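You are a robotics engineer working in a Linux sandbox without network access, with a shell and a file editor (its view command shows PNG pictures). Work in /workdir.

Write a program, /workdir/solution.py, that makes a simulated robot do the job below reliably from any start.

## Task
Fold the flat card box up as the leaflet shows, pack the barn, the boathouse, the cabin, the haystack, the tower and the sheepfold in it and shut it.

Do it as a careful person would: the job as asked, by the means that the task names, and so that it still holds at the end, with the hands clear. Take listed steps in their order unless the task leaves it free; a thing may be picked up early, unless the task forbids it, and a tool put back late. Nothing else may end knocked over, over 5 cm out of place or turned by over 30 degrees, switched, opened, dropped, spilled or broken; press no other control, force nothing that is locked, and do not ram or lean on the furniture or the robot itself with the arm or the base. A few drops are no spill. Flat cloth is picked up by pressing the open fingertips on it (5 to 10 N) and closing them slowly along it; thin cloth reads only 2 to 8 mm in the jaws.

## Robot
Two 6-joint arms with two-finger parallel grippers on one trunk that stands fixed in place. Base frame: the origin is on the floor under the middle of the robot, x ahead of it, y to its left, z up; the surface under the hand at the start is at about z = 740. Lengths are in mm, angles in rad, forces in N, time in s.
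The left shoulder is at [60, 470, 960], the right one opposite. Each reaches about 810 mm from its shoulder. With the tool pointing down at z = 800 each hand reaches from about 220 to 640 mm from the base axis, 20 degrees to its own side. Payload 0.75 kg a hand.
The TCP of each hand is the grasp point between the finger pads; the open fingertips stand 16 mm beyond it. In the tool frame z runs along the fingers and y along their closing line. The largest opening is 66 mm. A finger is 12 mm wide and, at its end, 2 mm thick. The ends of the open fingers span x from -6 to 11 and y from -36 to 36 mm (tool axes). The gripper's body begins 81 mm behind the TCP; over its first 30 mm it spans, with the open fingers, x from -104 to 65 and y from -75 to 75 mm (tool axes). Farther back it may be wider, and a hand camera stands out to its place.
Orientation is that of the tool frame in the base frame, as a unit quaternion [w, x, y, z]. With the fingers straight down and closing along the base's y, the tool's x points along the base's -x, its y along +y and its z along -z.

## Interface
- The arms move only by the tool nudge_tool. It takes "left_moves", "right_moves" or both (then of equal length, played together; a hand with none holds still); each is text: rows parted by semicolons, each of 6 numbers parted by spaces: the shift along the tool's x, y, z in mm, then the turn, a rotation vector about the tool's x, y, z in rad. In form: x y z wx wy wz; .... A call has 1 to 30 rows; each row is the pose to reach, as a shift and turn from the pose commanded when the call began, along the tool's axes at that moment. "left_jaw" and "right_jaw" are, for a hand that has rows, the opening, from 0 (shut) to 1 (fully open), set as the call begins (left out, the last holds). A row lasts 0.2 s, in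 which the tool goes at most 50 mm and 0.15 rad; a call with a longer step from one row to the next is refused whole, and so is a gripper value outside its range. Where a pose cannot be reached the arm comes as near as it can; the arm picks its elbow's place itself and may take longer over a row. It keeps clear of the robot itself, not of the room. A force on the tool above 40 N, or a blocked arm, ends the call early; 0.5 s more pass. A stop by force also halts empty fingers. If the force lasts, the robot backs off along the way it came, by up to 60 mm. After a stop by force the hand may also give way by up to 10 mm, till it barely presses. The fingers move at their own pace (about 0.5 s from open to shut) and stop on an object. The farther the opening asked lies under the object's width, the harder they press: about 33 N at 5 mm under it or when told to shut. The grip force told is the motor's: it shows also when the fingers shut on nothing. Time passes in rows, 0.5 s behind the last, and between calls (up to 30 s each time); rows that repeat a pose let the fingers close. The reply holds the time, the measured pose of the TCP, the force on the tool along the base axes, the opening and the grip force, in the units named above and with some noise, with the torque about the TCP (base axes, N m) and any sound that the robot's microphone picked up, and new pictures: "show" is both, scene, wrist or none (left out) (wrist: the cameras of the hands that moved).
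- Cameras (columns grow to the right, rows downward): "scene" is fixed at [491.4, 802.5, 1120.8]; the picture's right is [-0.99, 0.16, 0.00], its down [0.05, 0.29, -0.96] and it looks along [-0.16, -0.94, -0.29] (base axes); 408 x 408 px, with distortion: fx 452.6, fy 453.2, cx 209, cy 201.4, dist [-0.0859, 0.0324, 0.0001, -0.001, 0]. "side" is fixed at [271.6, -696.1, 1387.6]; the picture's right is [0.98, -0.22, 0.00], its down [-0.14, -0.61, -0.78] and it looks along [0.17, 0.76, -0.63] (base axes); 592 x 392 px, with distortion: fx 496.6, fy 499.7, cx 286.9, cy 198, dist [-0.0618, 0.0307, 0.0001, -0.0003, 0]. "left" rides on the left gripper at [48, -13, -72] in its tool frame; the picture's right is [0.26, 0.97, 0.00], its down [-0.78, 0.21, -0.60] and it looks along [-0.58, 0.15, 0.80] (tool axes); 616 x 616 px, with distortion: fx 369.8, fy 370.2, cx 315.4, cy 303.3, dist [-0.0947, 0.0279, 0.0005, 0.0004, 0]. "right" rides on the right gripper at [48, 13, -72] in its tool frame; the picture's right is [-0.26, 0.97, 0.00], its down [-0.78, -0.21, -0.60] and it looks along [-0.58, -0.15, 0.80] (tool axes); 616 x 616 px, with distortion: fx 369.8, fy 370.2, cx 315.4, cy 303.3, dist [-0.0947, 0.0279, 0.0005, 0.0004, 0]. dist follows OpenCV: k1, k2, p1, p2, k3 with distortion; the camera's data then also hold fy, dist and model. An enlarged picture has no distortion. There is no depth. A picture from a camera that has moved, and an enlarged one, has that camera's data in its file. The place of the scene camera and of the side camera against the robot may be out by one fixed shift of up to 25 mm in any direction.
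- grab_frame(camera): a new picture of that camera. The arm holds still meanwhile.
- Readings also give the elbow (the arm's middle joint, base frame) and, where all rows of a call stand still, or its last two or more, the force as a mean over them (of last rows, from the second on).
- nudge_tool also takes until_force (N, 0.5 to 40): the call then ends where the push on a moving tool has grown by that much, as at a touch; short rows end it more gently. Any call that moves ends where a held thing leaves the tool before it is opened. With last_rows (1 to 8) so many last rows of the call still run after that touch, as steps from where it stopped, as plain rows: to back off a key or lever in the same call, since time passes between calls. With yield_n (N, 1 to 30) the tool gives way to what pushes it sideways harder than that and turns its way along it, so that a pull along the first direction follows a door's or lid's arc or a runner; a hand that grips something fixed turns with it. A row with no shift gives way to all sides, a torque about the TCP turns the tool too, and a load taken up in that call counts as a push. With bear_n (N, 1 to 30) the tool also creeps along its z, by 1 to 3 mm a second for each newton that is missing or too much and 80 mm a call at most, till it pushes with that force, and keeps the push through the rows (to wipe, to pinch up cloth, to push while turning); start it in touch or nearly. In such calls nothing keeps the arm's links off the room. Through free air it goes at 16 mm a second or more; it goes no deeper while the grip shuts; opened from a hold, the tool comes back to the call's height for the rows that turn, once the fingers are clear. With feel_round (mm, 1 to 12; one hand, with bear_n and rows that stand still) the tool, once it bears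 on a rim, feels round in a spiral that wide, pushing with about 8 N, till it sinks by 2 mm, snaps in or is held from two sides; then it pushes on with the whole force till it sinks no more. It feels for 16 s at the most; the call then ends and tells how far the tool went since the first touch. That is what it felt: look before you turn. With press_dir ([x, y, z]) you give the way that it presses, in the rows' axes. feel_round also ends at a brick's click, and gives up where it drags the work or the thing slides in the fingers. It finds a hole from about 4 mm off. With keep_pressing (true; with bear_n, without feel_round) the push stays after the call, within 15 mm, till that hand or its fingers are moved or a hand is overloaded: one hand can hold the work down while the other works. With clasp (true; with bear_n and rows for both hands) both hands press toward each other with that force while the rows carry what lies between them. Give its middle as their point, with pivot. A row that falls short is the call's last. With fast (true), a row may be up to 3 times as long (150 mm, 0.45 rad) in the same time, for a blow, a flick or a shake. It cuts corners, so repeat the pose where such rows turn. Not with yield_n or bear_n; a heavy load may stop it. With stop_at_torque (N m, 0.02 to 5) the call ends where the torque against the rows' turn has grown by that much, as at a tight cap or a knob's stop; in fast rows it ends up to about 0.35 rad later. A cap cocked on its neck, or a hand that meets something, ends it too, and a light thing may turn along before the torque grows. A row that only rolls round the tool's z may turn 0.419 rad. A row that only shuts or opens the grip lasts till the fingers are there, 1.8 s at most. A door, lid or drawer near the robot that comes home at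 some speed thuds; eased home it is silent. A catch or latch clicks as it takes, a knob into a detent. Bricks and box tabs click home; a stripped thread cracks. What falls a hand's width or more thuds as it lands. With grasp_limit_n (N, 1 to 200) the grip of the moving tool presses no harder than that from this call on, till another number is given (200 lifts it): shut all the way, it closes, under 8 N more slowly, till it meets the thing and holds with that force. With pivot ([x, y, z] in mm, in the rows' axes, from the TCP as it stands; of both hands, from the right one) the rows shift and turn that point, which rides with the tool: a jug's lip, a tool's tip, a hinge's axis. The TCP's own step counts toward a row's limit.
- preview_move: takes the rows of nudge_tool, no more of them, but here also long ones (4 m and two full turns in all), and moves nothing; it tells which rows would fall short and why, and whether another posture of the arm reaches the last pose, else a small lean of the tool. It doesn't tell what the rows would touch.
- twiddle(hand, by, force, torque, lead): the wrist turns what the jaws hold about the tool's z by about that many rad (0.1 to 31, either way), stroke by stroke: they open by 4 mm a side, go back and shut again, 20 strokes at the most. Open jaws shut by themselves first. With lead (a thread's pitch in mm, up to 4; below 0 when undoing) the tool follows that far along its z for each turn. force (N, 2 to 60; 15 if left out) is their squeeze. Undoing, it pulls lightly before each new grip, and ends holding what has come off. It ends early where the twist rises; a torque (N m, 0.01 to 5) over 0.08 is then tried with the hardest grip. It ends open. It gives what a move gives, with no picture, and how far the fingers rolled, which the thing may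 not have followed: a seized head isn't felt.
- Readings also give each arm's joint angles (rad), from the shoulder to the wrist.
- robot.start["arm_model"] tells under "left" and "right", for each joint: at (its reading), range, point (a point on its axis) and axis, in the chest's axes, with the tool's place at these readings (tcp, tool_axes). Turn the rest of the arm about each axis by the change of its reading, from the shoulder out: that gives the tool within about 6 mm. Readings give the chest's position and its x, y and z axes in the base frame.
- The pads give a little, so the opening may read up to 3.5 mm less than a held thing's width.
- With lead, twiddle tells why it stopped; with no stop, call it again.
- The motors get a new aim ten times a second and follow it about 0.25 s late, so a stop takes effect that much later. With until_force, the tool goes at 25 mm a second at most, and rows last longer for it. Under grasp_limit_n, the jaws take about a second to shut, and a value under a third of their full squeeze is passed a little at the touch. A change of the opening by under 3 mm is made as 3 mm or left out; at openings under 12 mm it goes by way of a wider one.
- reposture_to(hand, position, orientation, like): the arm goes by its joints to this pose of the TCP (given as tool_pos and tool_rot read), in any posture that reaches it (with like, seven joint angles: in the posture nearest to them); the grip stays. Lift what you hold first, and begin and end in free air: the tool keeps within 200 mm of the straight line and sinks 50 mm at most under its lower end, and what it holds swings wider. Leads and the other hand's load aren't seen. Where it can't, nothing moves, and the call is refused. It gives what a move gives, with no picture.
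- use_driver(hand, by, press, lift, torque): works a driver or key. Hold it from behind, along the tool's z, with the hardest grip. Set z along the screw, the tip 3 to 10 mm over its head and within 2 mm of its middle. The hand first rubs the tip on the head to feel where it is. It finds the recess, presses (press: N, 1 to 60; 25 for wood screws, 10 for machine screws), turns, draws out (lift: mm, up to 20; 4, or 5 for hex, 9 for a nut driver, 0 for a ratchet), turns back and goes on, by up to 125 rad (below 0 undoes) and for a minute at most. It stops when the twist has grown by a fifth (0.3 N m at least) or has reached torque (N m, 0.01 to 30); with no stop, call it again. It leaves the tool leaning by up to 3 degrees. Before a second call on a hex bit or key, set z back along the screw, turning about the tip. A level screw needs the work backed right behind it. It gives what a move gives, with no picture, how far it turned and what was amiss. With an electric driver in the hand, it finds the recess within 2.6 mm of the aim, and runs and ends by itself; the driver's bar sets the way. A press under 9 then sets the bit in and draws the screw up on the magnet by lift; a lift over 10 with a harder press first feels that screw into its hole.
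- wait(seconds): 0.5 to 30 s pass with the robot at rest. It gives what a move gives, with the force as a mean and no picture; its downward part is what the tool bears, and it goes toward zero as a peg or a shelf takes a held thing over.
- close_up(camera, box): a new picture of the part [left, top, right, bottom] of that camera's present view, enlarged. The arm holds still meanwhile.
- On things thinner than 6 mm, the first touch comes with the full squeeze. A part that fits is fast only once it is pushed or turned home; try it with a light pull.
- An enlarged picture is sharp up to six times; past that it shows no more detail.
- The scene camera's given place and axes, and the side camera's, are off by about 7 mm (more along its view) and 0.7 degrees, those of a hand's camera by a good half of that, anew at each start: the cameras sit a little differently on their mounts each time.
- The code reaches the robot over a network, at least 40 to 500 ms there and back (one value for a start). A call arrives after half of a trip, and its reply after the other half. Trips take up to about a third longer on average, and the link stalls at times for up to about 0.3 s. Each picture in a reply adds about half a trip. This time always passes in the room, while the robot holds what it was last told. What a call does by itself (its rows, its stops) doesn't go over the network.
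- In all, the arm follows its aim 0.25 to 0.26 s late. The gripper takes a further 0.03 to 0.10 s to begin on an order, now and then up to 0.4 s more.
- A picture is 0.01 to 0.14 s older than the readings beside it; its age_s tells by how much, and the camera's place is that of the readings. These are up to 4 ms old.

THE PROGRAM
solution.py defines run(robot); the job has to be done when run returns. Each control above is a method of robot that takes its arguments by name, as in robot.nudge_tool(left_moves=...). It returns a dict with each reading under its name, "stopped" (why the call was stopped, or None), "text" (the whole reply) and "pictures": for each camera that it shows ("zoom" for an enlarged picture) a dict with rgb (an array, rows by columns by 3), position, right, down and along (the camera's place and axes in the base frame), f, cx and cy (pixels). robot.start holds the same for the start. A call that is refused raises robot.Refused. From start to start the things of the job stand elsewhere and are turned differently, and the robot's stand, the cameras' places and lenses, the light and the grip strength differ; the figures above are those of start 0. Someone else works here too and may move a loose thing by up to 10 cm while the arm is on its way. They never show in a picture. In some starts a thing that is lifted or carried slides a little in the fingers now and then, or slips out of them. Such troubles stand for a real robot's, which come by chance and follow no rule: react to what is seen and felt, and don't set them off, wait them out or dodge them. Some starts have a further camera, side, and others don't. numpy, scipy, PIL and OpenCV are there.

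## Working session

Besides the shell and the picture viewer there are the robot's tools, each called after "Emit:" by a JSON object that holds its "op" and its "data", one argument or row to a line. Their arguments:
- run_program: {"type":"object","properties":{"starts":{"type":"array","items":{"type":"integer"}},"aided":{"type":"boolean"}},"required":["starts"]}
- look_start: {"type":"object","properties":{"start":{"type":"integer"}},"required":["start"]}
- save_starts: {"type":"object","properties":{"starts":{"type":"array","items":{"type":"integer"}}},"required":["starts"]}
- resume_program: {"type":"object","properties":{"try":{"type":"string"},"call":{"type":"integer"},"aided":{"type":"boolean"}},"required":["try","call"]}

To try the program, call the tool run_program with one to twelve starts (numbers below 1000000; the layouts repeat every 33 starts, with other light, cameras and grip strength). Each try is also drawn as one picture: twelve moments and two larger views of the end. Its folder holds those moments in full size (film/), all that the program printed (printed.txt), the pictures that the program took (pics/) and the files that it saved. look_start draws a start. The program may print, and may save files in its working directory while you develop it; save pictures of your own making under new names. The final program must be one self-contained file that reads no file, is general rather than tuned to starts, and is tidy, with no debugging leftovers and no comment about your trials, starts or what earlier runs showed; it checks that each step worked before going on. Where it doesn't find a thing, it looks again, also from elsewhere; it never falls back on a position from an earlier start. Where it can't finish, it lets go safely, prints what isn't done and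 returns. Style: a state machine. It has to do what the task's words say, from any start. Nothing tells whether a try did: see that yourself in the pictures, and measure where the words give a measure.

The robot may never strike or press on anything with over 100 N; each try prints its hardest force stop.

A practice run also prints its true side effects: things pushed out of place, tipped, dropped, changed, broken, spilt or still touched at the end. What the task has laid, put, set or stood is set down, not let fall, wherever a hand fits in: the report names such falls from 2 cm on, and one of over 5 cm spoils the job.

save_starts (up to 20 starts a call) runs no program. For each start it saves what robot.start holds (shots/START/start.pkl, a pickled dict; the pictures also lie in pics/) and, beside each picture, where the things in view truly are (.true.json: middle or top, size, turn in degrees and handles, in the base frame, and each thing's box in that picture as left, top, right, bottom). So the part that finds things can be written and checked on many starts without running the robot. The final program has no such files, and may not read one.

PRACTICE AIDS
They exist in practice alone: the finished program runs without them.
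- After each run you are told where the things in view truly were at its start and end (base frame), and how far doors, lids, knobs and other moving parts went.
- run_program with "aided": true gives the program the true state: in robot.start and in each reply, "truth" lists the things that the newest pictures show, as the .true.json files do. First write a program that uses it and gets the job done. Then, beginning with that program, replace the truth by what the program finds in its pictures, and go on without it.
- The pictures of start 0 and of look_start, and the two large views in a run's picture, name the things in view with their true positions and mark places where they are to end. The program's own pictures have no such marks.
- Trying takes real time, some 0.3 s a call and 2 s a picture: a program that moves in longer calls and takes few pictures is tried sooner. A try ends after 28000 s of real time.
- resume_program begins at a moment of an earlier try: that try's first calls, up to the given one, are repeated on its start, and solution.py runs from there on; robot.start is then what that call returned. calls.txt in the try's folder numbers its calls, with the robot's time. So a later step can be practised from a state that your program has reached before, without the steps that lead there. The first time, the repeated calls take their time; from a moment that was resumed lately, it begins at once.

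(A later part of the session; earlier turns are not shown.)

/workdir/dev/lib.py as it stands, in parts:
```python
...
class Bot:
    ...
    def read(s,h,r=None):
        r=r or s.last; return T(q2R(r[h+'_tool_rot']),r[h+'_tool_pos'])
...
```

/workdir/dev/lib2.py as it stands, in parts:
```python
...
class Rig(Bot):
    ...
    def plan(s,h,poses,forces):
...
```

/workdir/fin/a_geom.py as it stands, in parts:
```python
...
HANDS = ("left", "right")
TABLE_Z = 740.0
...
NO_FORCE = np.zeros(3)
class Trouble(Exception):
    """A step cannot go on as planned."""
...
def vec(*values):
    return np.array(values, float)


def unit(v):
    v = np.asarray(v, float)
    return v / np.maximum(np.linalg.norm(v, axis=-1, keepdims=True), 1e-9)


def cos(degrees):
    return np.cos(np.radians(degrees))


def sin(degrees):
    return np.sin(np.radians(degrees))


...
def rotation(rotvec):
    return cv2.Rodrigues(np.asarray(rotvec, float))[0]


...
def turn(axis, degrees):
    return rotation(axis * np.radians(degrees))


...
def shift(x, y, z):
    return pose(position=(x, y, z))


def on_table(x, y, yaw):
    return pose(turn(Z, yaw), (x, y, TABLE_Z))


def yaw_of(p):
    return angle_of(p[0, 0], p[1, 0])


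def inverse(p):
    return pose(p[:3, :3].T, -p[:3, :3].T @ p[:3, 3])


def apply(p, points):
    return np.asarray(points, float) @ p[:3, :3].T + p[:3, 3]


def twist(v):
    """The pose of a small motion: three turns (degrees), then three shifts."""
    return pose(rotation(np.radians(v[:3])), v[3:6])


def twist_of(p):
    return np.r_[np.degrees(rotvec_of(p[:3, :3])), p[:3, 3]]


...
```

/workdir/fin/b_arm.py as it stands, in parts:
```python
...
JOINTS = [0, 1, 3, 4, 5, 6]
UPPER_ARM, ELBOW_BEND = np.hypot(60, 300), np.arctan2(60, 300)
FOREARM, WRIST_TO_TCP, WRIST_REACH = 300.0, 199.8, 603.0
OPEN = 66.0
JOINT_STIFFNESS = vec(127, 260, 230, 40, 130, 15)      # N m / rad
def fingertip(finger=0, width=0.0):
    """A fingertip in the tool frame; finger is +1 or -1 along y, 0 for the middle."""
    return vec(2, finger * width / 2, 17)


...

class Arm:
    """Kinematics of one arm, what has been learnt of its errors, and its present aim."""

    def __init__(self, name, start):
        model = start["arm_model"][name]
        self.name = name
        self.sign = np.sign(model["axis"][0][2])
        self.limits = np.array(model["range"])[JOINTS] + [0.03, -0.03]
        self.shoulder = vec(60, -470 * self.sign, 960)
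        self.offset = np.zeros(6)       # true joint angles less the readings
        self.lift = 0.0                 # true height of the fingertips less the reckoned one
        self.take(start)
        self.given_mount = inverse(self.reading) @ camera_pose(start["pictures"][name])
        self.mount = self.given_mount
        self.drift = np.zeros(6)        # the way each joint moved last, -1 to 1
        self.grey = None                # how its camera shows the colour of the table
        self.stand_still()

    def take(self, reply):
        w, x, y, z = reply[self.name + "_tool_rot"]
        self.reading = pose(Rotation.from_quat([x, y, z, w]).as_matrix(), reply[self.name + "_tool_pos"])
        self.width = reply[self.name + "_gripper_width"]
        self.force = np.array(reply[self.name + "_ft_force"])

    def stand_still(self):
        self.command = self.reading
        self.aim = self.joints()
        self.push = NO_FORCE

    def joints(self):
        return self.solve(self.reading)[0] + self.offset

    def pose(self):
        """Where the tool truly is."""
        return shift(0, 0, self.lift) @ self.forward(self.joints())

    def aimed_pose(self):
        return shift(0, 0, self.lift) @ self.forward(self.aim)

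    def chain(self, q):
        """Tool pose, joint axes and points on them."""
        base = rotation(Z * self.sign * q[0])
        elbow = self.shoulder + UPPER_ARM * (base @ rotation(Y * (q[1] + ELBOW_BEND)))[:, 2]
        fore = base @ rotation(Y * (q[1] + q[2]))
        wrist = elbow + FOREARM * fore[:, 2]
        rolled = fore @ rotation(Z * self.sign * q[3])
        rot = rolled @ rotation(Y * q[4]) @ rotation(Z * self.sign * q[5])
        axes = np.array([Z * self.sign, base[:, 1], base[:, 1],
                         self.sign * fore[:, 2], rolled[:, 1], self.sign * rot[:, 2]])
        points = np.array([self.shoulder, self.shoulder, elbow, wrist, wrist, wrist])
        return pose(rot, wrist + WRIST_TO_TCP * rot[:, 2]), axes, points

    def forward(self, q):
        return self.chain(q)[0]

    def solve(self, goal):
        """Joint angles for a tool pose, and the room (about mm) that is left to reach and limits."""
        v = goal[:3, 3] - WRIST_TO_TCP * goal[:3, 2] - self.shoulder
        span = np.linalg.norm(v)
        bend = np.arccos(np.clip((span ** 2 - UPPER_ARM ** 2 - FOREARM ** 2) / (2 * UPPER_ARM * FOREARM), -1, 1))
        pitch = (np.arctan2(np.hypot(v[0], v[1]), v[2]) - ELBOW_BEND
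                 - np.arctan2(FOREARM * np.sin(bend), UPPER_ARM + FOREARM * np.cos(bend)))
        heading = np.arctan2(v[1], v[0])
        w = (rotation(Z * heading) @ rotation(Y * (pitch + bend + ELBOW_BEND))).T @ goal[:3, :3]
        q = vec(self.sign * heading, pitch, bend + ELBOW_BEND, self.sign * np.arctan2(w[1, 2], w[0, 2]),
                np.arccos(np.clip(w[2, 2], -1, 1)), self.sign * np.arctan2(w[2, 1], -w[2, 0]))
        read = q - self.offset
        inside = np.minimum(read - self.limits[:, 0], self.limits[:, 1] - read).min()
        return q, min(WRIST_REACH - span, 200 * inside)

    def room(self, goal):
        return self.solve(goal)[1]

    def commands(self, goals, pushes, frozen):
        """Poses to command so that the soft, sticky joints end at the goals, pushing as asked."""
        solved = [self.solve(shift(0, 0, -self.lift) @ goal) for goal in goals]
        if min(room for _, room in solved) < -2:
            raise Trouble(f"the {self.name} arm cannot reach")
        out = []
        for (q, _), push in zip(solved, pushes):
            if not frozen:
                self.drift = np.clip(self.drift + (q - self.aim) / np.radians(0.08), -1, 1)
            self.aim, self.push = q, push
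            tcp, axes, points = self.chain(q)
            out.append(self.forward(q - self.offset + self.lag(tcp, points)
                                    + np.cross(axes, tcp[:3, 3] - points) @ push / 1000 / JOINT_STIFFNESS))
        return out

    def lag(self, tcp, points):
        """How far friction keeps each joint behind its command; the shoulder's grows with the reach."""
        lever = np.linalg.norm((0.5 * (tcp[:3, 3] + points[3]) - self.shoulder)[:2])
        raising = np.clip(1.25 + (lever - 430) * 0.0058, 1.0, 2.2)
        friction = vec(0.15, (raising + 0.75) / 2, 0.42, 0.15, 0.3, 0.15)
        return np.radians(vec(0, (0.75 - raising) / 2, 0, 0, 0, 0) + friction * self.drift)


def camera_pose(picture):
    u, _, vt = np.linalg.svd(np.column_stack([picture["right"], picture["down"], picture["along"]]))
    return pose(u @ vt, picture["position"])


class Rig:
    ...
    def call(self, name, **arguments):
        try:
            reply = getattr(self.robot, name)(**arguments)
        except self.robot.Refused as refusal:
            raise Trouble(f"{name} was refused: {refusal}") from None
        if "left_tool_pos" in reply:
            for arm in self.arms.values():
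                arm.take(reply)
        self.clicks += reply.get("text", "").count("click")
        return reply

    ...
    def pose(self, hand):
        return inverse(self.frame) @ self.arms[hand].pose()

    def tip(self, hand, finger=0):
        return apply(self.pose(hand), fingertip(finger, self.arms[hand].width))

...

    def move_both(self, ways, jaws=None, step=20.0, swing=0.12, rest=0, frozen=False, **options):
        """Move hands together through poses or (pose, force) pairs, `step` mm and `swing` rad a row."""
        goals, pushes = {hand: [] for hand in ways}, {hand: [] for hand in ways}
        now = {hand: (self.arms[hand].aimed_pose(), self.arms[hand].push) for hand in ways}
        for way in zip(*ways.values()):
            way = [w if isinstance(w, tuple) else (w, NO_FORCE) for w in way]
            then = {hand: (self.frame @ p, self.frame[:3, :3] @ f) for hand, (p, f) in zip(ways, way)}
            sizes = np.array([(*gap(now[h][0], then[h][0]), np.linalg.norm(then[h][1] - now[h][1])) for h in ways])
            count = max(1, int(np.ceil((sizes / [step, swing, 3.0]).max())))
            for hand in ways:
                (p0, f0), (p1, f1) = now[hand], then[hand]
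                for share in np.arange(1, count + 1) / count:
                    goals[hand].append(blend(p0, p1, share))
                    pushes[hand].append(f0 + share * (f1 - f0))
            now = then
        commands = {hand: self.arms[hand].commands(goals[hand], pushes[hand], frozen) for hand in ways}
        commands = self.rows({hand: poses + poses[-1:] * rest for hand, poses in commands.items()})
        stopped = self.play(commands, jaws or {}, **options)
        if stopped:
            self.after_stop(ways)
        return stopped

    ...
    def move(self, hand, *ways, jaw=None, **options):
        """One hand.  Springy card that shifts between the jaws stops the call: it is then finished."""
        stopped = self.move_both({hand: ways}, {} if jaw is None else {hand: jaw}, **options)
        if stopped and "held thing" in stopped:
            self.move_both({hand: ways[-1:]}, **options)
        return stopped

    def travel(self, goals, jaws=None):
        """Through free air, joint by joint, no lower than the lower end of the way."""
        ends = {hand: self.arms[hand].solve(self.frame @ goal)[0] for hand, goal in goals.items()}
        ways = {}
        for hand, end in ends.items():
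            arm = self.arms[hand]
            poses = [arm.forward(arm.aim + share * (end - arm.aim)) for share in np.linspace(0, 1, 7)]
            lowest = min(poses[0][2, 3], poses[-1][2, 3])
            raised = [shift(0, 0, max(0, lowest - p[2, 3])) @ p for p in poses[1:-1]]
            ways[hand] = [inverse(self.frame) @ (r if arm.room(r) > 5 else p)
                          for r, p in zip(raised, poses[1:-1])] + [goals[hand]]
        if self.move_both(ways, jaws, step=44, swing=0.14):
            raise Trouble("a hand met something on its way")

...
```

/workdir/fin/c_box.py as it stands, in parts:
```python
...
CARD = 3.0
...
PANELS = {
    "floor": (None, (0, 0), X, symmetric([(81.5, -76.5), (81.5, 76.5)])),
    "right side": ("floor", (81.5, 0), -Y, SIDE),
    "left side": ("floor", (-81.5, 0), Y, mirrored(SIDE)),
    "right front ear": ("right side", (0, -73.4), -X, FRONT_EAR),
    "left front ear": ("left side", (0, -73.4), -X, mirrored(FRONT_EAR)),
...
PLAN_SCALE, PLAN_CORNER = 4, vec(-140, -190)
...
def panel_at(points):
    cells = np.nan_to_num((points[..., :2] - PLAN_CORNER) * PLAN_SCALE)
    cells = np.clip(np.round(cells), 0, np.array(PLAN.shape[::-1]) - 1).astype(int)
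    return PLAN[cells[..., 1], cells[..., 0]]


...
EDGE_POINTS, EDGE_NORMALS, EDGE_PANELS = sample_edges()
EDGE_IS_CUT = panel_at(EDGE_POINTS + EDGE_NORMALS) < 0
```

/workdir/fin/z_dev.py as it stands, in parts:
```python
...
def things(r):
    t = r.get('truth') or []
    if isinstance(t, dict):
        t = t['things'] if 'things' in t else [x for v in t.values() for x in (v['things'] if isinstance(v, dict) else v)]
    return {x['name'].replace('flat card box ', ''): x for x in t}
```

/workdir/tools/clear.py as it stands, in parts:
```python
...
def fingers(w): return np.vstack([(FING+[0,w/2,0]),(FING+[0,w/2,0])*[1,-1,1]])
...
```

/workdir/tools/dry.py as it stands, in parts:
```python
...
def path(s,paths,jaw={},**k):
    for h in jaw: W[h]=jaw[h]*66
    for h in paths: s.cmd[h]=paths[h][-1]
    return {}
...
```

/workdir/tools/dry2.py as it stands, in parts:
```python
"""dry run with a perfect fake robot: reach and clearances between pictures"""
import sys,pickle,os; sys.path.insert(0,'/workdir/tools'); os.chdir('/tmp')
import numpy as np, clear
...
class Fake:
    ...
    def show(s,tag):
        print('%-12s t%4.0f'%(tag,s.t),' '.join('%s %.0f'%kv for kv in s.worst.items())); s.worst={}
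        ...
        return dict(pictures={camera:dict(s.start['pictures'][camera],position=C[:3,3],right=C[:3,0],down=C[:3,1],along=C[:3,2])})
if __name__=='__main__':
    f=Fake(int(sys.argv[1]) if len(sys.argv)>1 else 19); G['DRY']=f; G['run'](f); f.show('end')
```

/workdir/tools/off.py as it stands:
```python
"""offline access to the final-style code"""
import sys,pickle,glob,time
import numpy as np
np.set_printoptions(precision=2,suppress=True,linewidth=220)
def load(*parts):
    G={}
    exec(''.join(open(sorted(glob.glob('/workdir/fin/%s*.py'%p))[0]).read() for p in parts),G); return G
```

View /workdir/v/a.png

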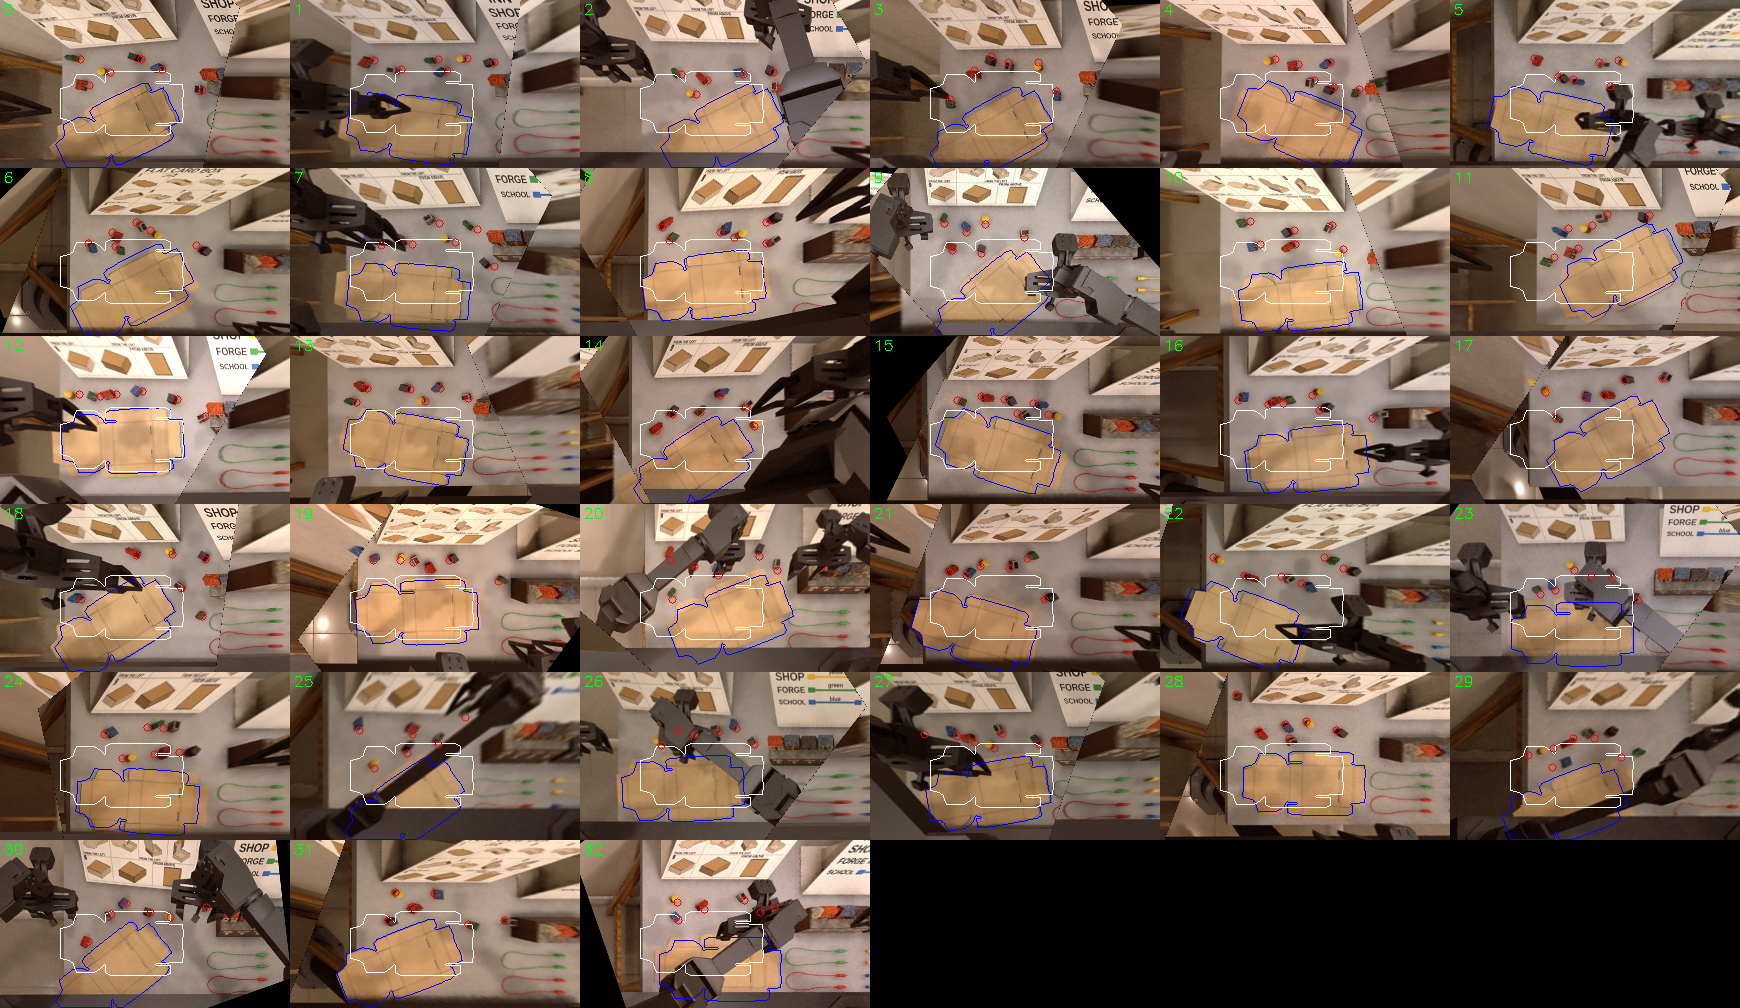

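```bash
cd /workdir; cat > tools/push.py <<'E'
import sys,json; sys.path.insert(0,'/workdir/tools')
from off import *
globals().update(load('a_','b_','c_'))
from scipy.ndimage import distance_transform_edt as edt
IT=['barn','boathouse','cabin','haystack','tower','sheepfold']; LAY=pickle.load(open('/workdir/tools/lay.pkl','rb'))
g=np.stack(np.meshgrid(np.arange(-300,300.),np.arange(-350,450.),indexing='ij'),-1); M=panel_at(g)>=0; SD=edt(~M)-edt(M); GX,GY=np.gradient(cv2.GaussianBlur(SD,(0,0),1))
def sim(P,way,mu=.4):
    P=P.copy()
    for A,Bb in zip(way,way[1:]):
        n=int(max(np.linalg.norm(A[:2]-Bb[:2]),abs(A[2]-Bb[2])*5)/1.5)+1
        for i in range(n):
            T0=on_table(*(A+(Bb-A)*i/n)); T=on_table(*(A+(Bb-A)*(i+1)/n)); L=apply(inverse(T),P)
            for k,l in enumerate(L):
                ij=np.round(l[:2]+[300,350]).astype(int)
                if ij.min()<0 or ij[0]>599 or ij[1]>799: continue
                d=15-SD[tuple(ij)]
                if d>0:
                    nn=unit(T[:3,:3]@vec(GX[tuple(ij)],GY[tuple(ij)],0)); v=apply(T@inverse(T0),P[k])-P[k]; t=np.cross(Z,nn); P[k]+=d*(nn+t*np.clip((v@t)/max(v@nn,1e-3),-mu,mu))
            for a in range(len(P)):
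                for b in range(a):
                    v=P[a]-P[b]; d=29-np.linalg.norm(v)
                    if d>0: P[a]+=unit(v)*d/2; P[b]-=unit(v)*d/2
    return P
def report(plan):
    for s,T in LAY.items():
        b=T['flat card box']; B=vec(*b['centre'][:2],b['yaw']); P=np.array([T[n]['centre'][:2]+[740] for n in IT if n in T],float); way=plan(B); Q=sim(P,[B]+way); mv=np.linalg.norm(Q-P,axis=1)>4
        ymax=apply(on_table(*B),EDGE_POINTS)[:,1].max(); D=np.linalg.norm(Q[:,None]-Q,axis=2)+99*np.eye(len(Q))
        print(s,B.astype(int),'ymax %d items %d'%(ymax,P[:,1].max()),'touch',(D<36).sum()//2,' '.join('(%d,%d>%d,%d)'%(*p[:2],*q[:2]) for p,q in zip(P[mv],Q[mv])))
if __name__=='__main__': report(lambda B:[vec(388,np.clip(B[1],-80,-20),0)])
E
python3 tools/push.py
```

```text
0 [306  -4  26] ymax 300 items 200 touch 0 (461,165>515,142) (525,-130>531,-134) (512,82>531,74)
1 [283 -18  -8] ymax 297 items 182 touch 0 (518,-107>531,-105) (525,77>531,78)
2 [ 300 -103   27] ymax 200 items 115 touch 0 (482,13>531,1) (505,-132>532,-140) (502,115>521,111) (423,57>505,66) (450,-269>450,-276)
3 [288 -17  29] ymax 282 items 199 touch 0 (522,102>526,102) (404,199>520,171)
4 [279 -96 -22] ymax 213 items 61 touch 1 (554,-161>559,-161) (453,-177>530,-158) (481,-98>532,-82)
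5 [289  58 -13] ymax 373 items 186 touch 1 (483,28>532,5) (457,-118>526,-144) (496,86>531,69)
6 [333 -61  27] ymax 242 items 170 touch 1 (501,170>521,162) (490,59>531,46)
7 [285 -17  -5] ymax 297 items 155 touch 0 (497,32>533,35) (493,155>521,157) (506,-140>528,-141)
8 [335 -37   7] ymax 278 items 193 touch 0 (512,164>521,162) (524,-97>533,-100)
9 [298 -15  39] ymax 263 items 222 touch 0 (470,194>521,177) (460,75>530,63) (523,-94>531,-98)
10 [ 289 -104    7] ymax 211 items 161 touch 1 (498,-20>531,-18) (498,120>520,121) (475,-212>522,-214) (553,-16>560,-15)
11 [ 415 -219   26] ymax 85 items 104 touch 0 (478,9>504,64) (443,104>514,178)
12 [383 -34   3] ymax 278 items 204 touch 0 
13 [349  -4 -11] ymax 311 items 254 touch 0 
14 [310  17  33] ymax 309 items 215 touch 0 (425,215>520,191) (494,41>533,30) (442,-177>432,-216) (489,151>511,136) (516,-142>523,-151)
15 [325 -50 -18] ymax 263 items 172 touch 0 (490,-193>507,-197) (492,-69>533,-56)
16 [ 313 -130    6] ymax 184 items 207 touch 1 (502,-115>532,-101)
17 [ 396 -165   28] ymax 136 items 141 touch 0 (472,94>521,111)
18 [341  11  32] ymax 305 items 196 touch 0 (420,196>515,141) (464,-204>460,-214)
19 [369 -51   2] ymax 261 items 189 touch 0 
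20 [ 358 -140   21] ymax 170 items 159 touch 0 (516,-31>532,-28) (421,150>520,169)
21 [279  45 -16] ymax 359 items 205 touch 0 (421,-176>479,-191)
22 [297 130 -21] ymax 440 items 309 touch 0 (516,185>520,182) (483,-44>533,-68) (514,36>532,27)
23 [281 -33   0] ymax 277 items 159 touch 0 (510,-43>533,-43) (458,100>508,111) (441,159>521,159) (502,-128>531,-128)
24 [282 -93  -4] ymax 220 items 105 touch 0 (474,-94>533,-81) (456,32>523,47) (478,-196>531,-185)
25 [289  12  34] ymax 302 items 245 touch 1 (551,33>560,30) (414,186>514,140) (477,52>531,36) (513,-74>532,-82)
26 [336  44   3] ymax 356 items 195 touch 0 (509,195>521,190)
27 [322 -15  10] ymax 300 items 305 touch 1 (522,105>526,105) (496,25>532,12) (514,-156>519,-159)
28 [ 356 -119   -1] ymax 192 items 216 touch 0 
29 [279   4  21] ymax 314 items 208 touch 0 (495,109>520,116) (421,114>530,76) (459,-164>480,-172) (468,208>520,189)
30 [301  20  38] ymax 300 items 166 touch 0 (396,166>507,128) (493,-159>492,-167) (512,-80>532,-91) (502,77>531,69)
31 [326  25  21] ymax 335 items 129 touch 0 (464,-194>461,-214) (482,129>506,128)
32 [ 285 -104    0] ymax 206 items 131 touch 1 (524,24>531,25) (479,127>521,136) (511,-198>530,-193)
```

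```bash
cd /workdir; grep -n "ear2(\|wing(\|flap1(\|side3(\|front_up(\|close3(" dev/e2[3-9].py dev/e3*.py | cut -c1-260; grep -n "def m(\|def mv(\|def at(" -A3 dev/lib2.py dev/lib.py | cut -c1-200
```

```text
dev/e24.py:3:    side3(b,-1,b.zoom('side',[-100,-30,20],100))
dev/e24.py:6:    side3(b,1,b.zoom('side',[100,-30,20],100))
dev/e24.py:9:    b.m('right',b.at(tool([0,0,-1],(-1,0,0)),[100,-120,110])); ear2(b,'right',1,-1,150,Z,flip=1); b.m('right',b.at(tool([0,0,-1],(-1,0,0)),[0,-120,90])); b.mark('ear1')
dev/e24.py:10:    ear2(b,'right',-1,-1,150,Z,flip=-1); b.m('right',b.at(tool([0,0,-1],(-1,0,0)),[0,-150,90])); b.look(Z,tag='ears'); b.mark('ears')
dev/e25.py:6:    ear2(b,'right',1,-1,150,Z,flip=1); b.m('right',b.at(tool([0,0,-1],(-1,0,0)),[0,-120,90])); b.mark('ear1')
dev/e25.py:7:    ear2(b,'right',-1,-1,150,Z,flip=-1); b.m('right',b.at(tool([0,0,-1],(-1,0,0)),[0,-150,90])); b.look(Z,tag='ears'); b.mark('ears')
dev/e25.py:8:    front_up(b,Z)
dev/e26.py:3:    front_up(b,Z)
dev/e31.py:4:    wing(b,1,Z,flip=-1,flip2=1); b.mark('w1'); wing(b,-1,Z,flip=1,flip2=-1); b.mark('w2'); flap1(b,Z); b.mark('f1')
dev/e33.py:4:    wing(b,-1,Z,flip2=-1,wend=15,first=False); wing(b,1,Z,flip2=1,wend=15,first=False); flap1(b,Z); flap2(b,Z); b.mark('f2')
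dev/e35.py:6:    close3(b,Z)
dev/lib2.py:19:    def at(s,R,p,side=0,w=0):
dev/lib2.py-20-        return T(R,np.asarray(p,float)-R@np.array([2,side*w/2,17]))
dev/lib2.py-21-    def lag(s,h,q):
dev/lib2.py-22-        A,_,pt=s.kin[h].fk(q,True); r=np.linalg.norm((0.5*(A[:3,3]+pt[3])-pt[1])[:2]); up=np.clip(1.25+(r-430)/130*0.75,1,2.2)
--
dev/lib2.py:34:    def mv(s,ways,jaw={},step=20,ang=0.1,hold=0,**k):
dev/lib2.py-35-        """ways: hand -> list of pose or (pose,force), box frame"""
dev/lib2.py-36-        hs=list(ways); seq={h:[] for h in hs}; fs={h:[] for h in hs}; cur={h:inv(s.Bh(h))@s.kin[h].fk(s.qd[h]) for h in hs}
dev/lib2.py-37-        for i in range(len(ways[hs[0]])):
--
dev/lib2.py:54:    def m(s,h,*ways,jaw=None,**k):
dev/lib2.py-55-        r=s.mv({h:list(ways)},jaw={} if jaw is None else{h:jaw},**k)
dev/lib2.py-56-        if 'held thing' in str(r.get('stopped')): r=s.mv({h:list(ways)[-1:]},**k)
dev/lib2.py-57-        return r
```

```bash
cd /workdir; python3 - <<'E'
s=open('fin/b_arm.py').read()
a=s.index('class Arm:'); b=s.index('    def chain(self, q):')
s=s[:a]+'''class Arm:
    """Kinematics of one arm, what has been learnt of its errors, and its present aim."""

    def __init__(self, name, start):
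        model = start["arm_model"][name]
        self.name = name
        self.sign = np.sign(model["axis"][0][2])
        self.limits = np.array(model["range"])[JOINTS] + [0.03, -0.03]
        self.shoulder = vec(60, -470 * self.sign, 960)
        self.take(start)
        self.given_mount = inverse(self.reading) @ camera_pose(start["pictures"][name])
        self.set_errors(np.zeros(18))
        self.drift = np.zeros(6)        # the way each joint moved last, -1 to 1
        self.grey = None                # how its camera shows the colour of the table
        self.stand_still()

    def set_errors(self, errors):
        """Offsets of the six joints' readings, a twist of the camera's mount, and one of the arm's base."""
        self.errors = errors
        self.offset = np.radians(errors[:6])
        self.mount = self.given_mount @ twist(errors[6:12])
        self.base = shift(*self.shoulder) @ twist(errors[12:]) @ shift(*-self.shoulder)

    def take(self, reply):
        w, x, y, z = reply[self.name + "_tool_rot"]
        self.reading = pose(Rotation.from_quat([x, y, z, w]).as_matrix(), reply[self.name + "_tool_pos"])
        self.joints = self.solve(self.reading)[0]
        self.width = reply[self.name + "_gripper_width"]

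    def stand_still(self):
        self.command, self.aim, self.push = self.reading, self.joints, NO_FORCE

    def true_pose(self, joints):
        return self.base @ self.chain(joints + self.offset)[0]

'''+s[b:]
a=s.index('    def forward(self, q):'); b=s.index('    def lag(self')
s=s[:a]+'''    def solve(self, goal):
        """Joint angles for a tool pose, and the distance from the shoulder to the wrist."""
        v = goal[:3, 3] - WRIST_TO_TCP * goal[:3, 2] - self.shoulder
        span = np.linalg.norm(v)
        bend = np.arccos(np.clip((span ** 2 - UPPER_ARM ** 2 - FOREARM ** 2) / (2 * UPPER_ARM * FOREARM), -1, 1))
        pitch = (np.arctan2(np.hypot(v[0], v[1]), v[2]) - ELBOW_BEND
                 - np.arctan2(FOREARM * np.sin(bend), UPPER_ARM + FOREARM * np.cos(bend)))
        heading = np.arctan2(v[1], v[0])
        w = (rotation(Z * heading) @ rotation(Y * (pitch + bend + ELBOW_BEND))).T @ goal[:3, :3]
        return vec(self.sign * heading, pitch, bend + ELBOW_BEND, self.sign * np.arctan2(w[1, 2], w[0, 2]),
                   np.arccos(np.clip(w[2, 2], -1, 1)), self.sign * np.arctan2(w[2, 1], -w[2, 0])), span

    def reach(self, goal):
        """Joint readings for a true tool pose, and the room (about mm) left to the arm's limits."""
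        q, span = self.solve(inverse(self.base) @ goal)
        q = q - self.offset
        inside = np.minimum(q - self.limits[:, 0], self.limits[:, 1] - q).min()
        return q, min(WRIST_REACH - span, 200 * inside)

    def commands(self, goals, pushes, frozen):
        """Poses to command so that the soft, sticky joints end at the goals, pushing as asked."""
        solved = [self.reach(goal) for goal in goals]
        if min(room for _, room in solved) < -2:
            raise Trouble(f"the {self.name} arm cannot reach")
        out = []
        for (q, _), push in zip(solved, pushes):
            if not frozen:
                self.drift = np.clip(self.drift + (q - self.aim) / np.radians(0.08), -1, 1)
            self.aim, self.push = q, push
            tcp, axes, points = self.chain(q + self.offset)
            give = np.cross(axes, tcp[:3, 3] - points) @ push / 1000 / JOINT_STIFFNESS
            out.append(self.chain(q + self.lag(tcp, points) + give)[0])
        return out

'''+s[b:]
s=s.replace('friction = vec(0.15, (raising + 0.75) / 2, 0.42, 0.15, 0.3, 0.15)','friction = vec(0.17, (raising + 0.7) / 2, 0.47, 0.28, 0.3, 0.33)').replace('(0.75 - raising) / 2','(0.7 - raising) / 2')
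s=s.replace('return vec(2, finger * width / 2, 17)','return vec(2.5, finger * width / 2, 16)')
s=s.replace('''        if "left_tool_pos" in reply:
            for arm in self.arms.values():
                arm.take(reply)
''','''        for arm in self.arms.values():
            arm.take(reply)
''')
s=s.replace('''        return inverse(self.frame) @ self.arms[hand].pose()
''','''        """Where the tool is."""
        arm = self.arms[hand]
        return inverse(self.frame) @ arm.true_pose(arm.joints)

    def aim(self, hand):
        """Where the tool was last sent."""
        arm = self.arms[hand]
        return inverse(self.frame) @ arm.true_pose(arm.aim)
''')
s=s.replace('(self.arms[hand].aimed_pose(), self.arms[hand].push)','(self.frame @ self.aim(hand), self.arms[hand].push)').replace('step=20.0, swing=0.12','step=20.0, swing=0.1')
a=s.index('    def travel(self')
s=s[:a]+'''    def rise(self, hand, height):
        """Stop pushing, then go straight up till the fingertips are at least that high."""
        here = self.aim(hand)
        ways = [shift(0, 0, max(0, height - self.tip(hand)[2])) @ here]
        if self.arms[hand].push.any():
            ways.insert(0, self.pose(hand))
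        self.move(hand, *ways, step=30)

    def travel(self, goals, jaws=None):
        """Through free air, joint by joint, no lower than the lower end of the way."""
        ways = {}
        for hand, goal in goals.items():
            arm = self.arms[hand]
            end = arm.reach(self.frame @ goal)[0]
            poses = [arm.true_pose(arm.aim + share * (end - arm.aim)) for share in np.linspace(0, 1, 7)]
            lowest = min(poses[0][2, 3], poses[-1][2, 3])
            raised = [shift(0, 0, max(0, lowest - p[2, 3])) @ p for p in poses[1:-1]]
            ways[hand] = [inverse(self.frame) @ (r if arm.reach(r)[1] > 5 else p)
                          for r, p in zip(raised, poses[1:-1])] + [goal]
        if self.move_both(ways, jaws, step=44, swing=0.14):
            raise Trouble("a hand met something on its way")

    def viewpoint(self, hand, rot, target, distance):
        """The tool pose from which the camera sees the target clear of the fingers."""
        mount = self.arms[hand].mount
        sight = unit(mount[:3, 2] - 0.4 * mount[:3, 1])
        return pose(rot, np.asarray(target, float) - rot @ (mount[:3, 3] + distance * sight))

    def photograph(self, views):
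        """Take the hands to their views, each (orientation, target, distance), for a picture each."""
        self.travel({hand: self.viewpoint(hand, *view) for hand, view in views.items()}, dict.fromkeys(views, OPEN))
        reply = self.call("nudge_tool", show="wrist", **{hand + "_moves": "0 0 0 0 0 0" for hand in views})
        return [Picture(reply["pictures"][hand], self.arms[hand]) for hand in views]
'''
open('fin/b_arm.py','w').write(s)

s=open('fin/c_box.py').read()
s+='''EDGE_IS_FLUTED = EDGE_IS_CUT & (np.abs(EDGE_NORMALS[:, 0]) > 0.5)
NUMBER = {name: i for i, name in enumerate(PANELS)}


class Box:
    """The box's place on the table (x, y, yaw) and the angles of its creases (0 is flat)."""

    def __init__(self, place, angles=None):
        self.place = np.array(place, float)
        self.angles = np.zeros(len(PANELS)) if angles is None else np.array(angles, float)

    def __getitem__(self, name):
        return self.angles[NUMBER[name]]

    def folded(self, angles):
        box = Box(self.place, self.angles)
        for name, angle in angles.items():
            box.angles[NUMBER[name]] = angle
        return box

    def frame(self):
        return on_table(*self.place)

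    def panel_poses(self):
        poses = []
        for (parent, (x, y), axis, _), angle in zip(PANELS.values(), self.angles):
            crease, rot = vec(x, y, CARD / 2), turn(axis, angle)
            poses.append(poses[NUMBER[parent]] @ pose(rot, crease - rot @ crease) if parent else self.frame())
        return np.array(poses)

    def edges(self):
        """Edge points, their outward normals and their panels' normals, in the base frame."""
        poses = self.panel_poses()[EDGE_PANELS]
        points = np.einsum("nij,nj->ni", poses[:, :3, :3], EDGE_POINTS) + poses[:, :3, 3]
        return points, np.einsum("nij,nj->ni", poses[:, :3, :3], EDGE_NORMALS), poses[:, :3, 2]

    def depths(self, eye, points):
        """How far from the eye the rays through the points meet card first; inf where they don't."""
        rays = unit(points - eye)
        depths = np.full(len(points), np.inf)
        for number, panel in enumerate(self.panel_poses()):
            origin, ways = apply(inverse(panel), eye), rays @ panel[:3, :3]
            reach = (CARD / 2 - origin[2]) / np.where(np.abs(ways[:, 2]) < 1e-6, 1e-6, ways[:, 2])
            hit = (reach > 0) & (panel_at(origin + reach[:, None] * ways) == number)
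            depths = np.where(hit, np.minimum(depths, reach), depths)
        return depths
'''
s=s.replace('cells = np.nan_to_num((points[..., :2] - PLAN_CORNER) * PLAN_SCALE)\n    cells = np.clip(np.round(cells), 0,','cells = np.round((points[..., :2] - PLAN_CORNER) * PLAN_SCALE)\n    cells = np.clip(cells, 0,')
open('fin/c_box.py','w').write(s)
E
cat > fin/d_see.py <<'E'


# -------------------------------------------------------------------------------------- seeing

CARD_WARMTH = 0.40          # log(red / blue) of card, less that of the grey table


class Picture:
    """A hand camera's picture, split into brightness and two colour channels."""

    def __init__(self, data, arm):
        self.data, self.arm, self.joints = data, arm, arm.joints
        self.rgb = cv2.GaussianBlur(data["rgb"].astype(np.float32), (0, 0), 0.7)
        red, green, blue = np.log(self.rgb + 14).transpose(2, 0, 1)
        self.light, self.warm, self.green = green.copy(), red - blue, green - (red + blue) / 2
        dark = self.rgb[..., 0] < 0.42 * np.percentile(self.rgb[..., 0], 80)
        robot = cv2.morphologyEx(dark.astype(np.uint8), cv2.MORPH_OPEN, np.ones((11, 11)))
        self.clear = cv2.erode(1 - robot, np.ones((11, 11)), borderValue=0).astype(np.float32)
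        if arm.grey is None:
            arm.grey = self.table_colour()
        self.warm -= arm.grey[0]
        self.green -= arm.grey[1]
        self.tan = np.clip(self.warm / CARD_WARMTH, 0, 1)

    def table_colour(self):
        """The colour that is common in the picture and has card's colour common beside it."""
        usable = (self.clear > 0) & (self.rgb.max(axis=2) < 245)
        counts, bounds = np.histogram(self.warm[usable], np.arange(-0.6, 1.6, 0.01))
        counts = cv2.GaussianBlur(counts.astype(float), (0, 0), 3).ravel()
        step = round(100 * CARD_WARMTH)
        table = usable & (np.abs(self.warm - bounds[np.argmax(counts[:-step] * counts[step:])]) < 0.08)
        return np.median(self.warm[table]), np.median(self.green[table])

    def camera(self):
        return self.arm.true_pose(self.joints) @ self.arm.mount

    def project(self, points, camera=None):
        """Pixels of points; those behind the camera land outside the picture."""
        camera = self.camera() if camera is None else camera
        local = (np.asarray(points, float) - camera[:3, 3]) @ camera[:3, :3]
        flat = local[..., :2] / np.maximum(local[..., 2:], 1e-3)
        x, y = np.moveaxis(np.clip(flat, -2, 2), -1, 0)
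        k1, k2, p1, p2, _ = self.data["dist"]
        square = x * x + y * y
        radial = 1 + k1 * square + k2 * square ** 2
        u = x * radial + 2 * p1 * x * y + p2 * (square + 2 * x * x)
        v = y * radial + p1 * (square + 2 * y * y) + 2 * p2 * x * y
        return np.stack([self.data["f"] * u + self.data["cx"], self.data["fy"] * v + self.data["cy"]], axis=-1)

    def lines(self, camera, points, tangents, outwards):
        """Edge points in the picture, with the unit normals there that lead off the card."""
        pixels = self.project(points, camera)
        normals = unit(self.project(points + tangents, camera) - pixels)[:, ::-1] * [1, -1]
        way = np.sum(normals * (self.project(points + outwards, camera) - pixels), axis=1)
        return pixels, normals * np.where(way < 0, -1, 1)[:, None]

    def cardness(self):
        """1 on card, -1 on other things, 0 where the robot is in the way."""
        card = (np.abs(self.warm - CARD_WARMTH - 0.08) < 0.25) & (np.abs(self.green - 0.04) < 0.08)
        return (2 * card - 1).astype(np.float32) * self.clear


def sample(image, pixels):
    flat = pixels.reshape(len(pixels), -1, 2).astype(np.float32)
    return cv2.remap(image, flat, None, cv2.INTER_LINEAR).reshape(pixels.shape[:-1])


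def grid(xs, ys, z):
    x, y = np.meshgrid(xs, ys)
    return np.stack([x, y, np.full(x.shape, z)], axis=-1)


def profiles(image, pixels, normals, radius):
    """The image across each edge, in half pixels out to 4 beyond the radius, smoothed along the edge."""
    offsets = np.arange(-radius - 4, radius + 4.1, 0.5)
    across = pixels[:, None] + normals[:, None] * offsets[:, None]
    along = normals[:, None, ::-1] * [1, -1]
    return sum(sample(image, across + step * along) for step in (-3, 0, 3)) / 3


def drops(profile):
    return profile[:, 6:-10] - profile[:, 10:-6]


def peaks(responses, radius):
    """The offset and the height of each response's peak."""
    peak = responses[:, 1:-1].argmax(axis=1) + 1
    before, top, after = (responses[np.arange(len(peak)), peak + i] for i in (-1, 0, 1))
    between = np.clip(0.5 * (before - after) / np.minimum(before - 2 * top + after, -1e-6), -1, 1)
    return 0.5 * (peak + between) - radius, top


def search_box(pictures, box, turns):
    """Rough place of the box: its shape, turned in these ways, is slid over the pictured table."""
    cell, half = 4.0, 360.0
    xs, ys = np.arange(-240, 960, cell), np.arange(-760, 700, cell)
    tables = [sample(p.cardness(), p.project(grid(xs, ys, TABLE_Z + CARD))) for p in pictures]
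    best = (-np.inf, None)
    for yaw in box.place[2] + turns:
        poses = Box([*box.place[:2], yaw], box.angles).panel_poses()
        outlines = [apply(p, np.insert(panel[3], 2, CARD, axis=1)) for p, panel in zip(poses, PANELS.values())]
        scores = 0
        for picture, table in zip(pictures, tables):
            eye = picture.camera()[:3, 3]
            shape = np.zeros((int(2 * half / cell) + 1,) * 2, np.float32)
            for corners in outlines:
                cast = eye + (corners - eye) * (eye[2] - TABLE_Z - CARD) / np.maximum(eye[2] - corners[:, 2:], 20)
                cv2.fillPoly(shape, [np.round((cast[:, :2] - box.place[:2] + half) / cell).astype(np.int32)], 1)
            scores = scores + cv2.matchTemplate(table, 2 * shape - cv2.dilate(shape, np.ones((13, 13))), cv2.TM_CCORR)
        _, score, _, (column, row) = cv2.minMaxLoc(scores)
        if score > best[0]:
            best = score, Box([xs[column] + half, ys[row] + half, yaw], box.angles)
    return best[1]


# ------------------------------------------------------------ learning the arms' errors

ERROR_SPREAD = vec(1.5, 0.6, 0.6, 4, 2, 2, 0.3, 0.3, 0.3, 3, 3, 3, 0.4, 0.4, 0.2, 4, 4, 1.5)


def fit_camera(picture, blank):
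    """The camera's pose against the flat blank and the weights of a twist of it, or None."""
    camera = inverse(blank.frame()) @ picture.camera()
    points, outwards = EDGE_POINTS[EDGE_IS_CUT] + Z * CARD / 2, EDGE_NORMALS[EDGE_IS_CUT]
    rim = np.all([panel_at(points + reach * outwards) < 0 for reach in (4, 7, 10)], axis=0)
    tan = picture.rgb[..., 0] + 14 - np.exp(picture.arm.grey[0]) * (picture.rgb[..., 2] + 14)
    tan = np.where(picture.warm > 2.5 * CARD_WARMTH, 0, tan / np.percentile(tan, 90)).astype(np.float32)
    for radius in (24, 16, 10, 6, 4, 3, 2, 2):
        pixels, normals = picture.lines(camera, points, np.cross(outwards, Z), outwards)
        found, drop = peaks(drops(profiles(tan, pixels, normals, radius)), radius)
        targets = pixels + normals * found[:, None]
        visible = (sample(picture.clear, pixels) > 0.5) & (rim | (radius < 4))
        good = visible & (sample(picture.clear, targets) > 0.5) & (drop > 0.15)
        if good.sum() < 40:
            return None
        facing = np.sum(unit(camera[:3, 3] - points) * outwards, axis=1) > 0.1
        weights = np.where(facing & (radius < 4), 0.4, 1.0)[good]

        def misses(v):
            moved = picture.project(points[good], camera @ twist(v))
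            return np.r_[np.sum((moved - targets[good]) * normals[good], axis=1) * weights, v * 0.02]

        fit = least_squares(misses, np.zeros(6), loss="cauchy", f_scale=max(0.5, radius / 5), max_nfev=12)
        camera = camera @ twist(fit.x)
    if np.sum(np.abs(fit.fun[:-6]) < 1) < 0.6 * visible.sum():
        return None
    spread = 2 * np.linalg.inv(fit.jac.T @ fit.jac) + np.diag([0.04 ** 2] * 3 + [0.2 ** 2] * 3)
    return camera, np.linalg.inv(np.linalg.cholesky(spread))


def sight_blank(pictures, blank):
    """(picture, camera against the blank, weights) for each picture that shows the blank well."""
    fits = [(p, fit_camera(p, search_box([p], blank, np.arange(-9, 10, 3)))) for p in pictures]
    return [(p, *fit) for p, fit in fits if fit]


def calibrate(arms, series):
    """Fit both arms' errors to series of sightings, each of the blank lying in one place.

    Returns the blank as it lay last, and for each hand the number of those sightings that agree.
    """
    def seen_place(picture, camera, _):
        frame = picture.camera() @ inverse(camera)
        return (*frame[:2, 3], yaw_of(frame))

    def misses(v):
        for arm, errors in zip(arms, v[:36].reshape(2, 18)):
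            arm.set_errors(errors)
        out = [weights @ twist_of(inverse(on_table(*place) @ camera) @ picture.camera())
               for place, sightings in zip(v[36:].reshape(-1, 3), series) for picture, camera, weights in sightings]
        return np.concatenate(out + [v[:36] / np.tile(ERROR_SPREAD, 2)])

    v = np.concatenate([arm.errors for arm in arms]
                       + [np.median([seen_place(*s) for s in sightings], axis=0) for sightings in series])
    for loss in ("soft_l1", "cauchy"):
        v = least_squares(misses, v, loss=loss, f_scale=2, max_nfev=10, ftol=1e-3).x
    errors = np.linalg.norm(misses(v)[:-36].reshape(-1, 6), axis=1)[-len(series[-1]):]
    agreeing = [s[0].arm for s, error in zip(series[-1], errors) if error < 6]
    return Box(v[-3:]), [agreeing.count(arm) for arm in arms]


# ---------------------------------------------------------------------- following the box

def find_edges(picture, box, radius):
    """Look for the edges that the box should show in a picture, within a radius (pixels).

    An edge shows as a step from card to table, as the dark band of the flutes, or as a step of shade.
    Returns the edges' numbers, the offsets to their visible rims, their pixels, normals and weights,
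    and how well each was found (0 to 1).
    """
    camera = picture.camera()
    eye = camera[:3, 3]
    points, outwards, faces = box.edges()
    tangents, rays, distance = np.cross(outwards, faces), unit(points - eye), np.linalg.norm(points - eye, axis=1)
    across = unit(np.cross(tangents, rays))
    across *= np.where(np.sum(across * outwards, axis=1) < 0, -1, 1)[:, None]
    behind = box.depths(eye, points + 4 * across)
    outline = np.isinf(behind)
    fluted = ~outline & EDGE_IS_FLUTED & (np.sum(rays * outwards, axis=1) < -0.4)
    bent = np.abs(box.angles[EDGE_PANELS]) > 30
    shaded = ~outline & ~fluted & np.where(EDGE_IS_CUT, behind > distance + 10, bent)
    thickness = np.where(EDGE_IS_CUT, np.abs(np.sum(faces * across, axis=1)), outline) * ~fluted
    rims = across * (CARD / 2 * thickness)[:, None]
    pixels, normals = picture.lines(camera, points + rims, tangents, across)
    unhidden = box.depths(eye, points - 0.5 * outwards) > distance - 5
    used = np.flatnonzero((outline | fluted | shaded) & unhidden & (sample(picture.clear, pixels) > 0.5))
    if not len(used):
        return None
    pixels, normals, outline, fluted = pixels[used], normals[used], outline[used, None], fluted[used, None]
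    light = profiles(picture.light, pixels, normals, radius)
    band = np.minimum(light[:, 1:-15], light[:, 15:-1]) - light[:, 8:-8]
    responses = np.where(outline, drops(profiles(picture.tan, pixels, normals, radius)) / 0.4,
                         np.where(fluted, band / 0.15, np.abs(drops(light)) / 0.1))
    found, strength = peaks(responses, radius)
    targets = pixels + normals * found[:, None]
    weights = np.where(outline | fluted, 1, 0.4).ravel() * sample(picture.clear, targets)
    return used, rims[used], targets, normals, weights, np.clip(strength, 0, 1)


def support(pictures, box, radius=2):
    """The weight of the box's edges that the pictures bear out, and of all that should show."""
    found = [f for f in (find_edges(p, box, radius) for p in pictures) if f]
    return sum(f[4] @ f[5] for f in found), sum(f[4].sum() for f in found)


def refine_box(pictures, box, radii):
    """Fit the box's place and all creases that have been bent to the edges in the pictures."""
    free = np.flatnonzero(box.angles)
    cameras, angles = [p.camera() for p in pictures], box.angles

    def changed(v):
        moved = Box(box.place + v[:3], box.angles)
        moved.angles[free] += v[3:]
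        return moved

    def misses(v):
        trial = changed(v)
        points = trial.edges()[0]
        out = [0.3 * (trial.angles - angles)[free], 0.05 * v[:3]]
        for picture, camera, edges in zip(pictures, cameras, found):
            if edges:
                used, rims, targets, normals, weights, strength = edges
                offsets = np.sum((picture.project(points[used] + rims, camera) - targets) * normals, axis=1)
                out.append(offsets * weights * (strength > 0.4))
        return np.concatenate(out)

    for radius in radii:
        found = [find_edges(p, box, radius) for p in pictures]
        box = changed(least_squares(misses, np.zeros(3 + len(free)), loss="cauchy",
                                    f_scale=max(0.6, radius / 5), max_nfev=6).x)
    return box


def fit_box(pictures, box, doubts):
    """Fit the box to the pictures; doubts gives, for some creases, the range to try throughout."""
    def merit(trial):
        borne, due = support(pictures, trial, 3)
        return borne - 0.4 * due

    box = refine_box(pictures, box, (14, 9, 5))
    for name, (low, high) in list(doubts.items()) * 2:
        box = max([box] + [box.folded({name: a}) for a in np.arange(low, high, 5)], key=merit)
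    box = refine_box(pictures, box, (5, 3, 2))
    borne, due = support(pictures, box)
    return box, borne / (due + 30)


def locate_box(pictures, expected, doubts):
    """The box as the pictures show it, wherever on the table it now is; None if they don't."""
    box, quality = fit_box(pictures, expected, doubts)
    if quality < 0.65:
        moved = search_box(pictures, expected, np.arange(-48, 49, 4))
        moved = search_box(pictures, moved, np.arange(-6, 7, 2))
        box, quality = max((box, quality), fit_box(pictures, moved, doubts), key=lambda fit: fit[1])
    return box if quality > 0.5 else None
E
cat > /tmp/a.py <<'E'
import sys; sys.path.insert(0,'/workdir/tools')
from off import *
globals().update(load('a_','b_','c_','d_'))
for s in (12,19,45,8,13,52):
    d=pickle.load(open('runs/055_start%d/log.pkl'%s,'rb')); arms={h:Arm(h,d['start']) for h in HANDS}; P=[]
    for l in d['log']:
        a=arms[l['hand']]; a.joints=a.solve(camera_pose(l['pic'])@inverse(a.given_mount))[0]; P.append(Picture(l['pic'],a))
    t=time.time(); B=search_box(P[:2],Box((350,0,0)),np.arange(-60,61,4)); tr=d['log'][0]['truth']['flat card box']
    S0=sight_blank(P[:2]+[P[5],P[13]],B); B,n=calibrate(list(arms.values()),[S0]); e0=[a.errors.copy() for a in arms.values()]; Q=[p.arm.true_pose(p.joints) for p in P]; B0=B
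    print(s,tr['centre'],tr['yaw'],B.place,n,'%.1f'%(time.time()-t),end=' ')
    S=sight_blank(P[4:],B); B,n=calibrate(list(arms.values()),[S0,S]); print(B.place,n,len(S),'%.1f'%(time.time()-t),'rough err',np.abs([(inverse(B0.frame())@q-inverse(B.frame())@p.arm.true_pose(p.joints))[:3,3] for q,p in zip(Q,P)]).max(0))
    t=time.time(); b,q=fit_box(P[:2],Box(B.place+[5,-4,2]).folded({'left side':92,'left front ear':-40,'left back ear':-40}),{'left side':(0,130),'left front ear':(-60,20),'left back ear':(-60,20)}); print('    ',b.place,b.angles[:7],q,time.time()-t)
E
python3 /tmp/a.py
```

```text
12 [383.0, -34.0, 741.0] 3.0 [382.9  -39.12   2.12] [0, 0] 0.8 [381.7  -37.44   2.49] [7, 8] 16 3.6 rough err [3.39 9.42 5.56]
     [380.86 -37.29   2.33] [ 0.    0.    3.69  0.    0.24  0.   -2.11] 0.8505428113276817 1.9279882907867432
19 [369.0, -51.0, 741.0] 2.0 [359.59 -55.96   0.52] [0, 0] 0.9 [361.33 -54.42   1.21] [6, 3] 16 3.7 rough err [ 4.98 12.66  8.55]
     [362.73 -53.89   1.6 ] [0. 0. 0. 0. 0. 0. 0.] 0.8487067840827073 1.8807895183563232
45 [383.0, -34.0, 741.0] 3.0 [360.61 -26.16   1.79] [0, 0] 0.9 [374.72 -31.13   2.8 ] [3, 0] 14 3.6 rough err [32.52 15.97 13.52]
     [371.96 -32.03   2.12] [ 0.    0.    0.    0.   -0.87  0.   -6.15] 0.8122134388168415 1.8860664367675781
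8 [335.0, -37.0, 741.0] 7.0 [341.5  -39.11   5.7 ] [0, 0] 0.9 [336.25 -39.     6.72] [6, 6] 16 3.7 rough err [10.37  5.45  6.47]
     [337.15 -39.06   6.84] [ 0.    0.    0.9   0.   -4.1   0.   -1.83] 0.8666969835904543 1.8219408988952637
13 [349.0, -4.0, 741.0] -11.0 [351.08 -10.65 -12.03] [1, 0] 0.9 [351.71  -7.65 -10.98] [8, 8] 16 4.1 rough err [ 4.38 11.75  2.29]
     [351.83  -7.63 -10.95] [0.   0.   0.   0.   1.25 0.   0.  ] 0.9156349774182891 1.7430651187896729
52 [369.0, -51.0, 741.0] 2.0 [361.5  -48.73   0.79] [0, 0] 0.8 [364.72 -52.54   1.13] [8, 8] 16 4.1 rough err [3.19 9.85 1.38]
     [364.87 -52.59   1.14] [ 0.    0.   -1.86  0.    0.    0.    0.38] 0.8829652543792652 2.0431506633758545
```

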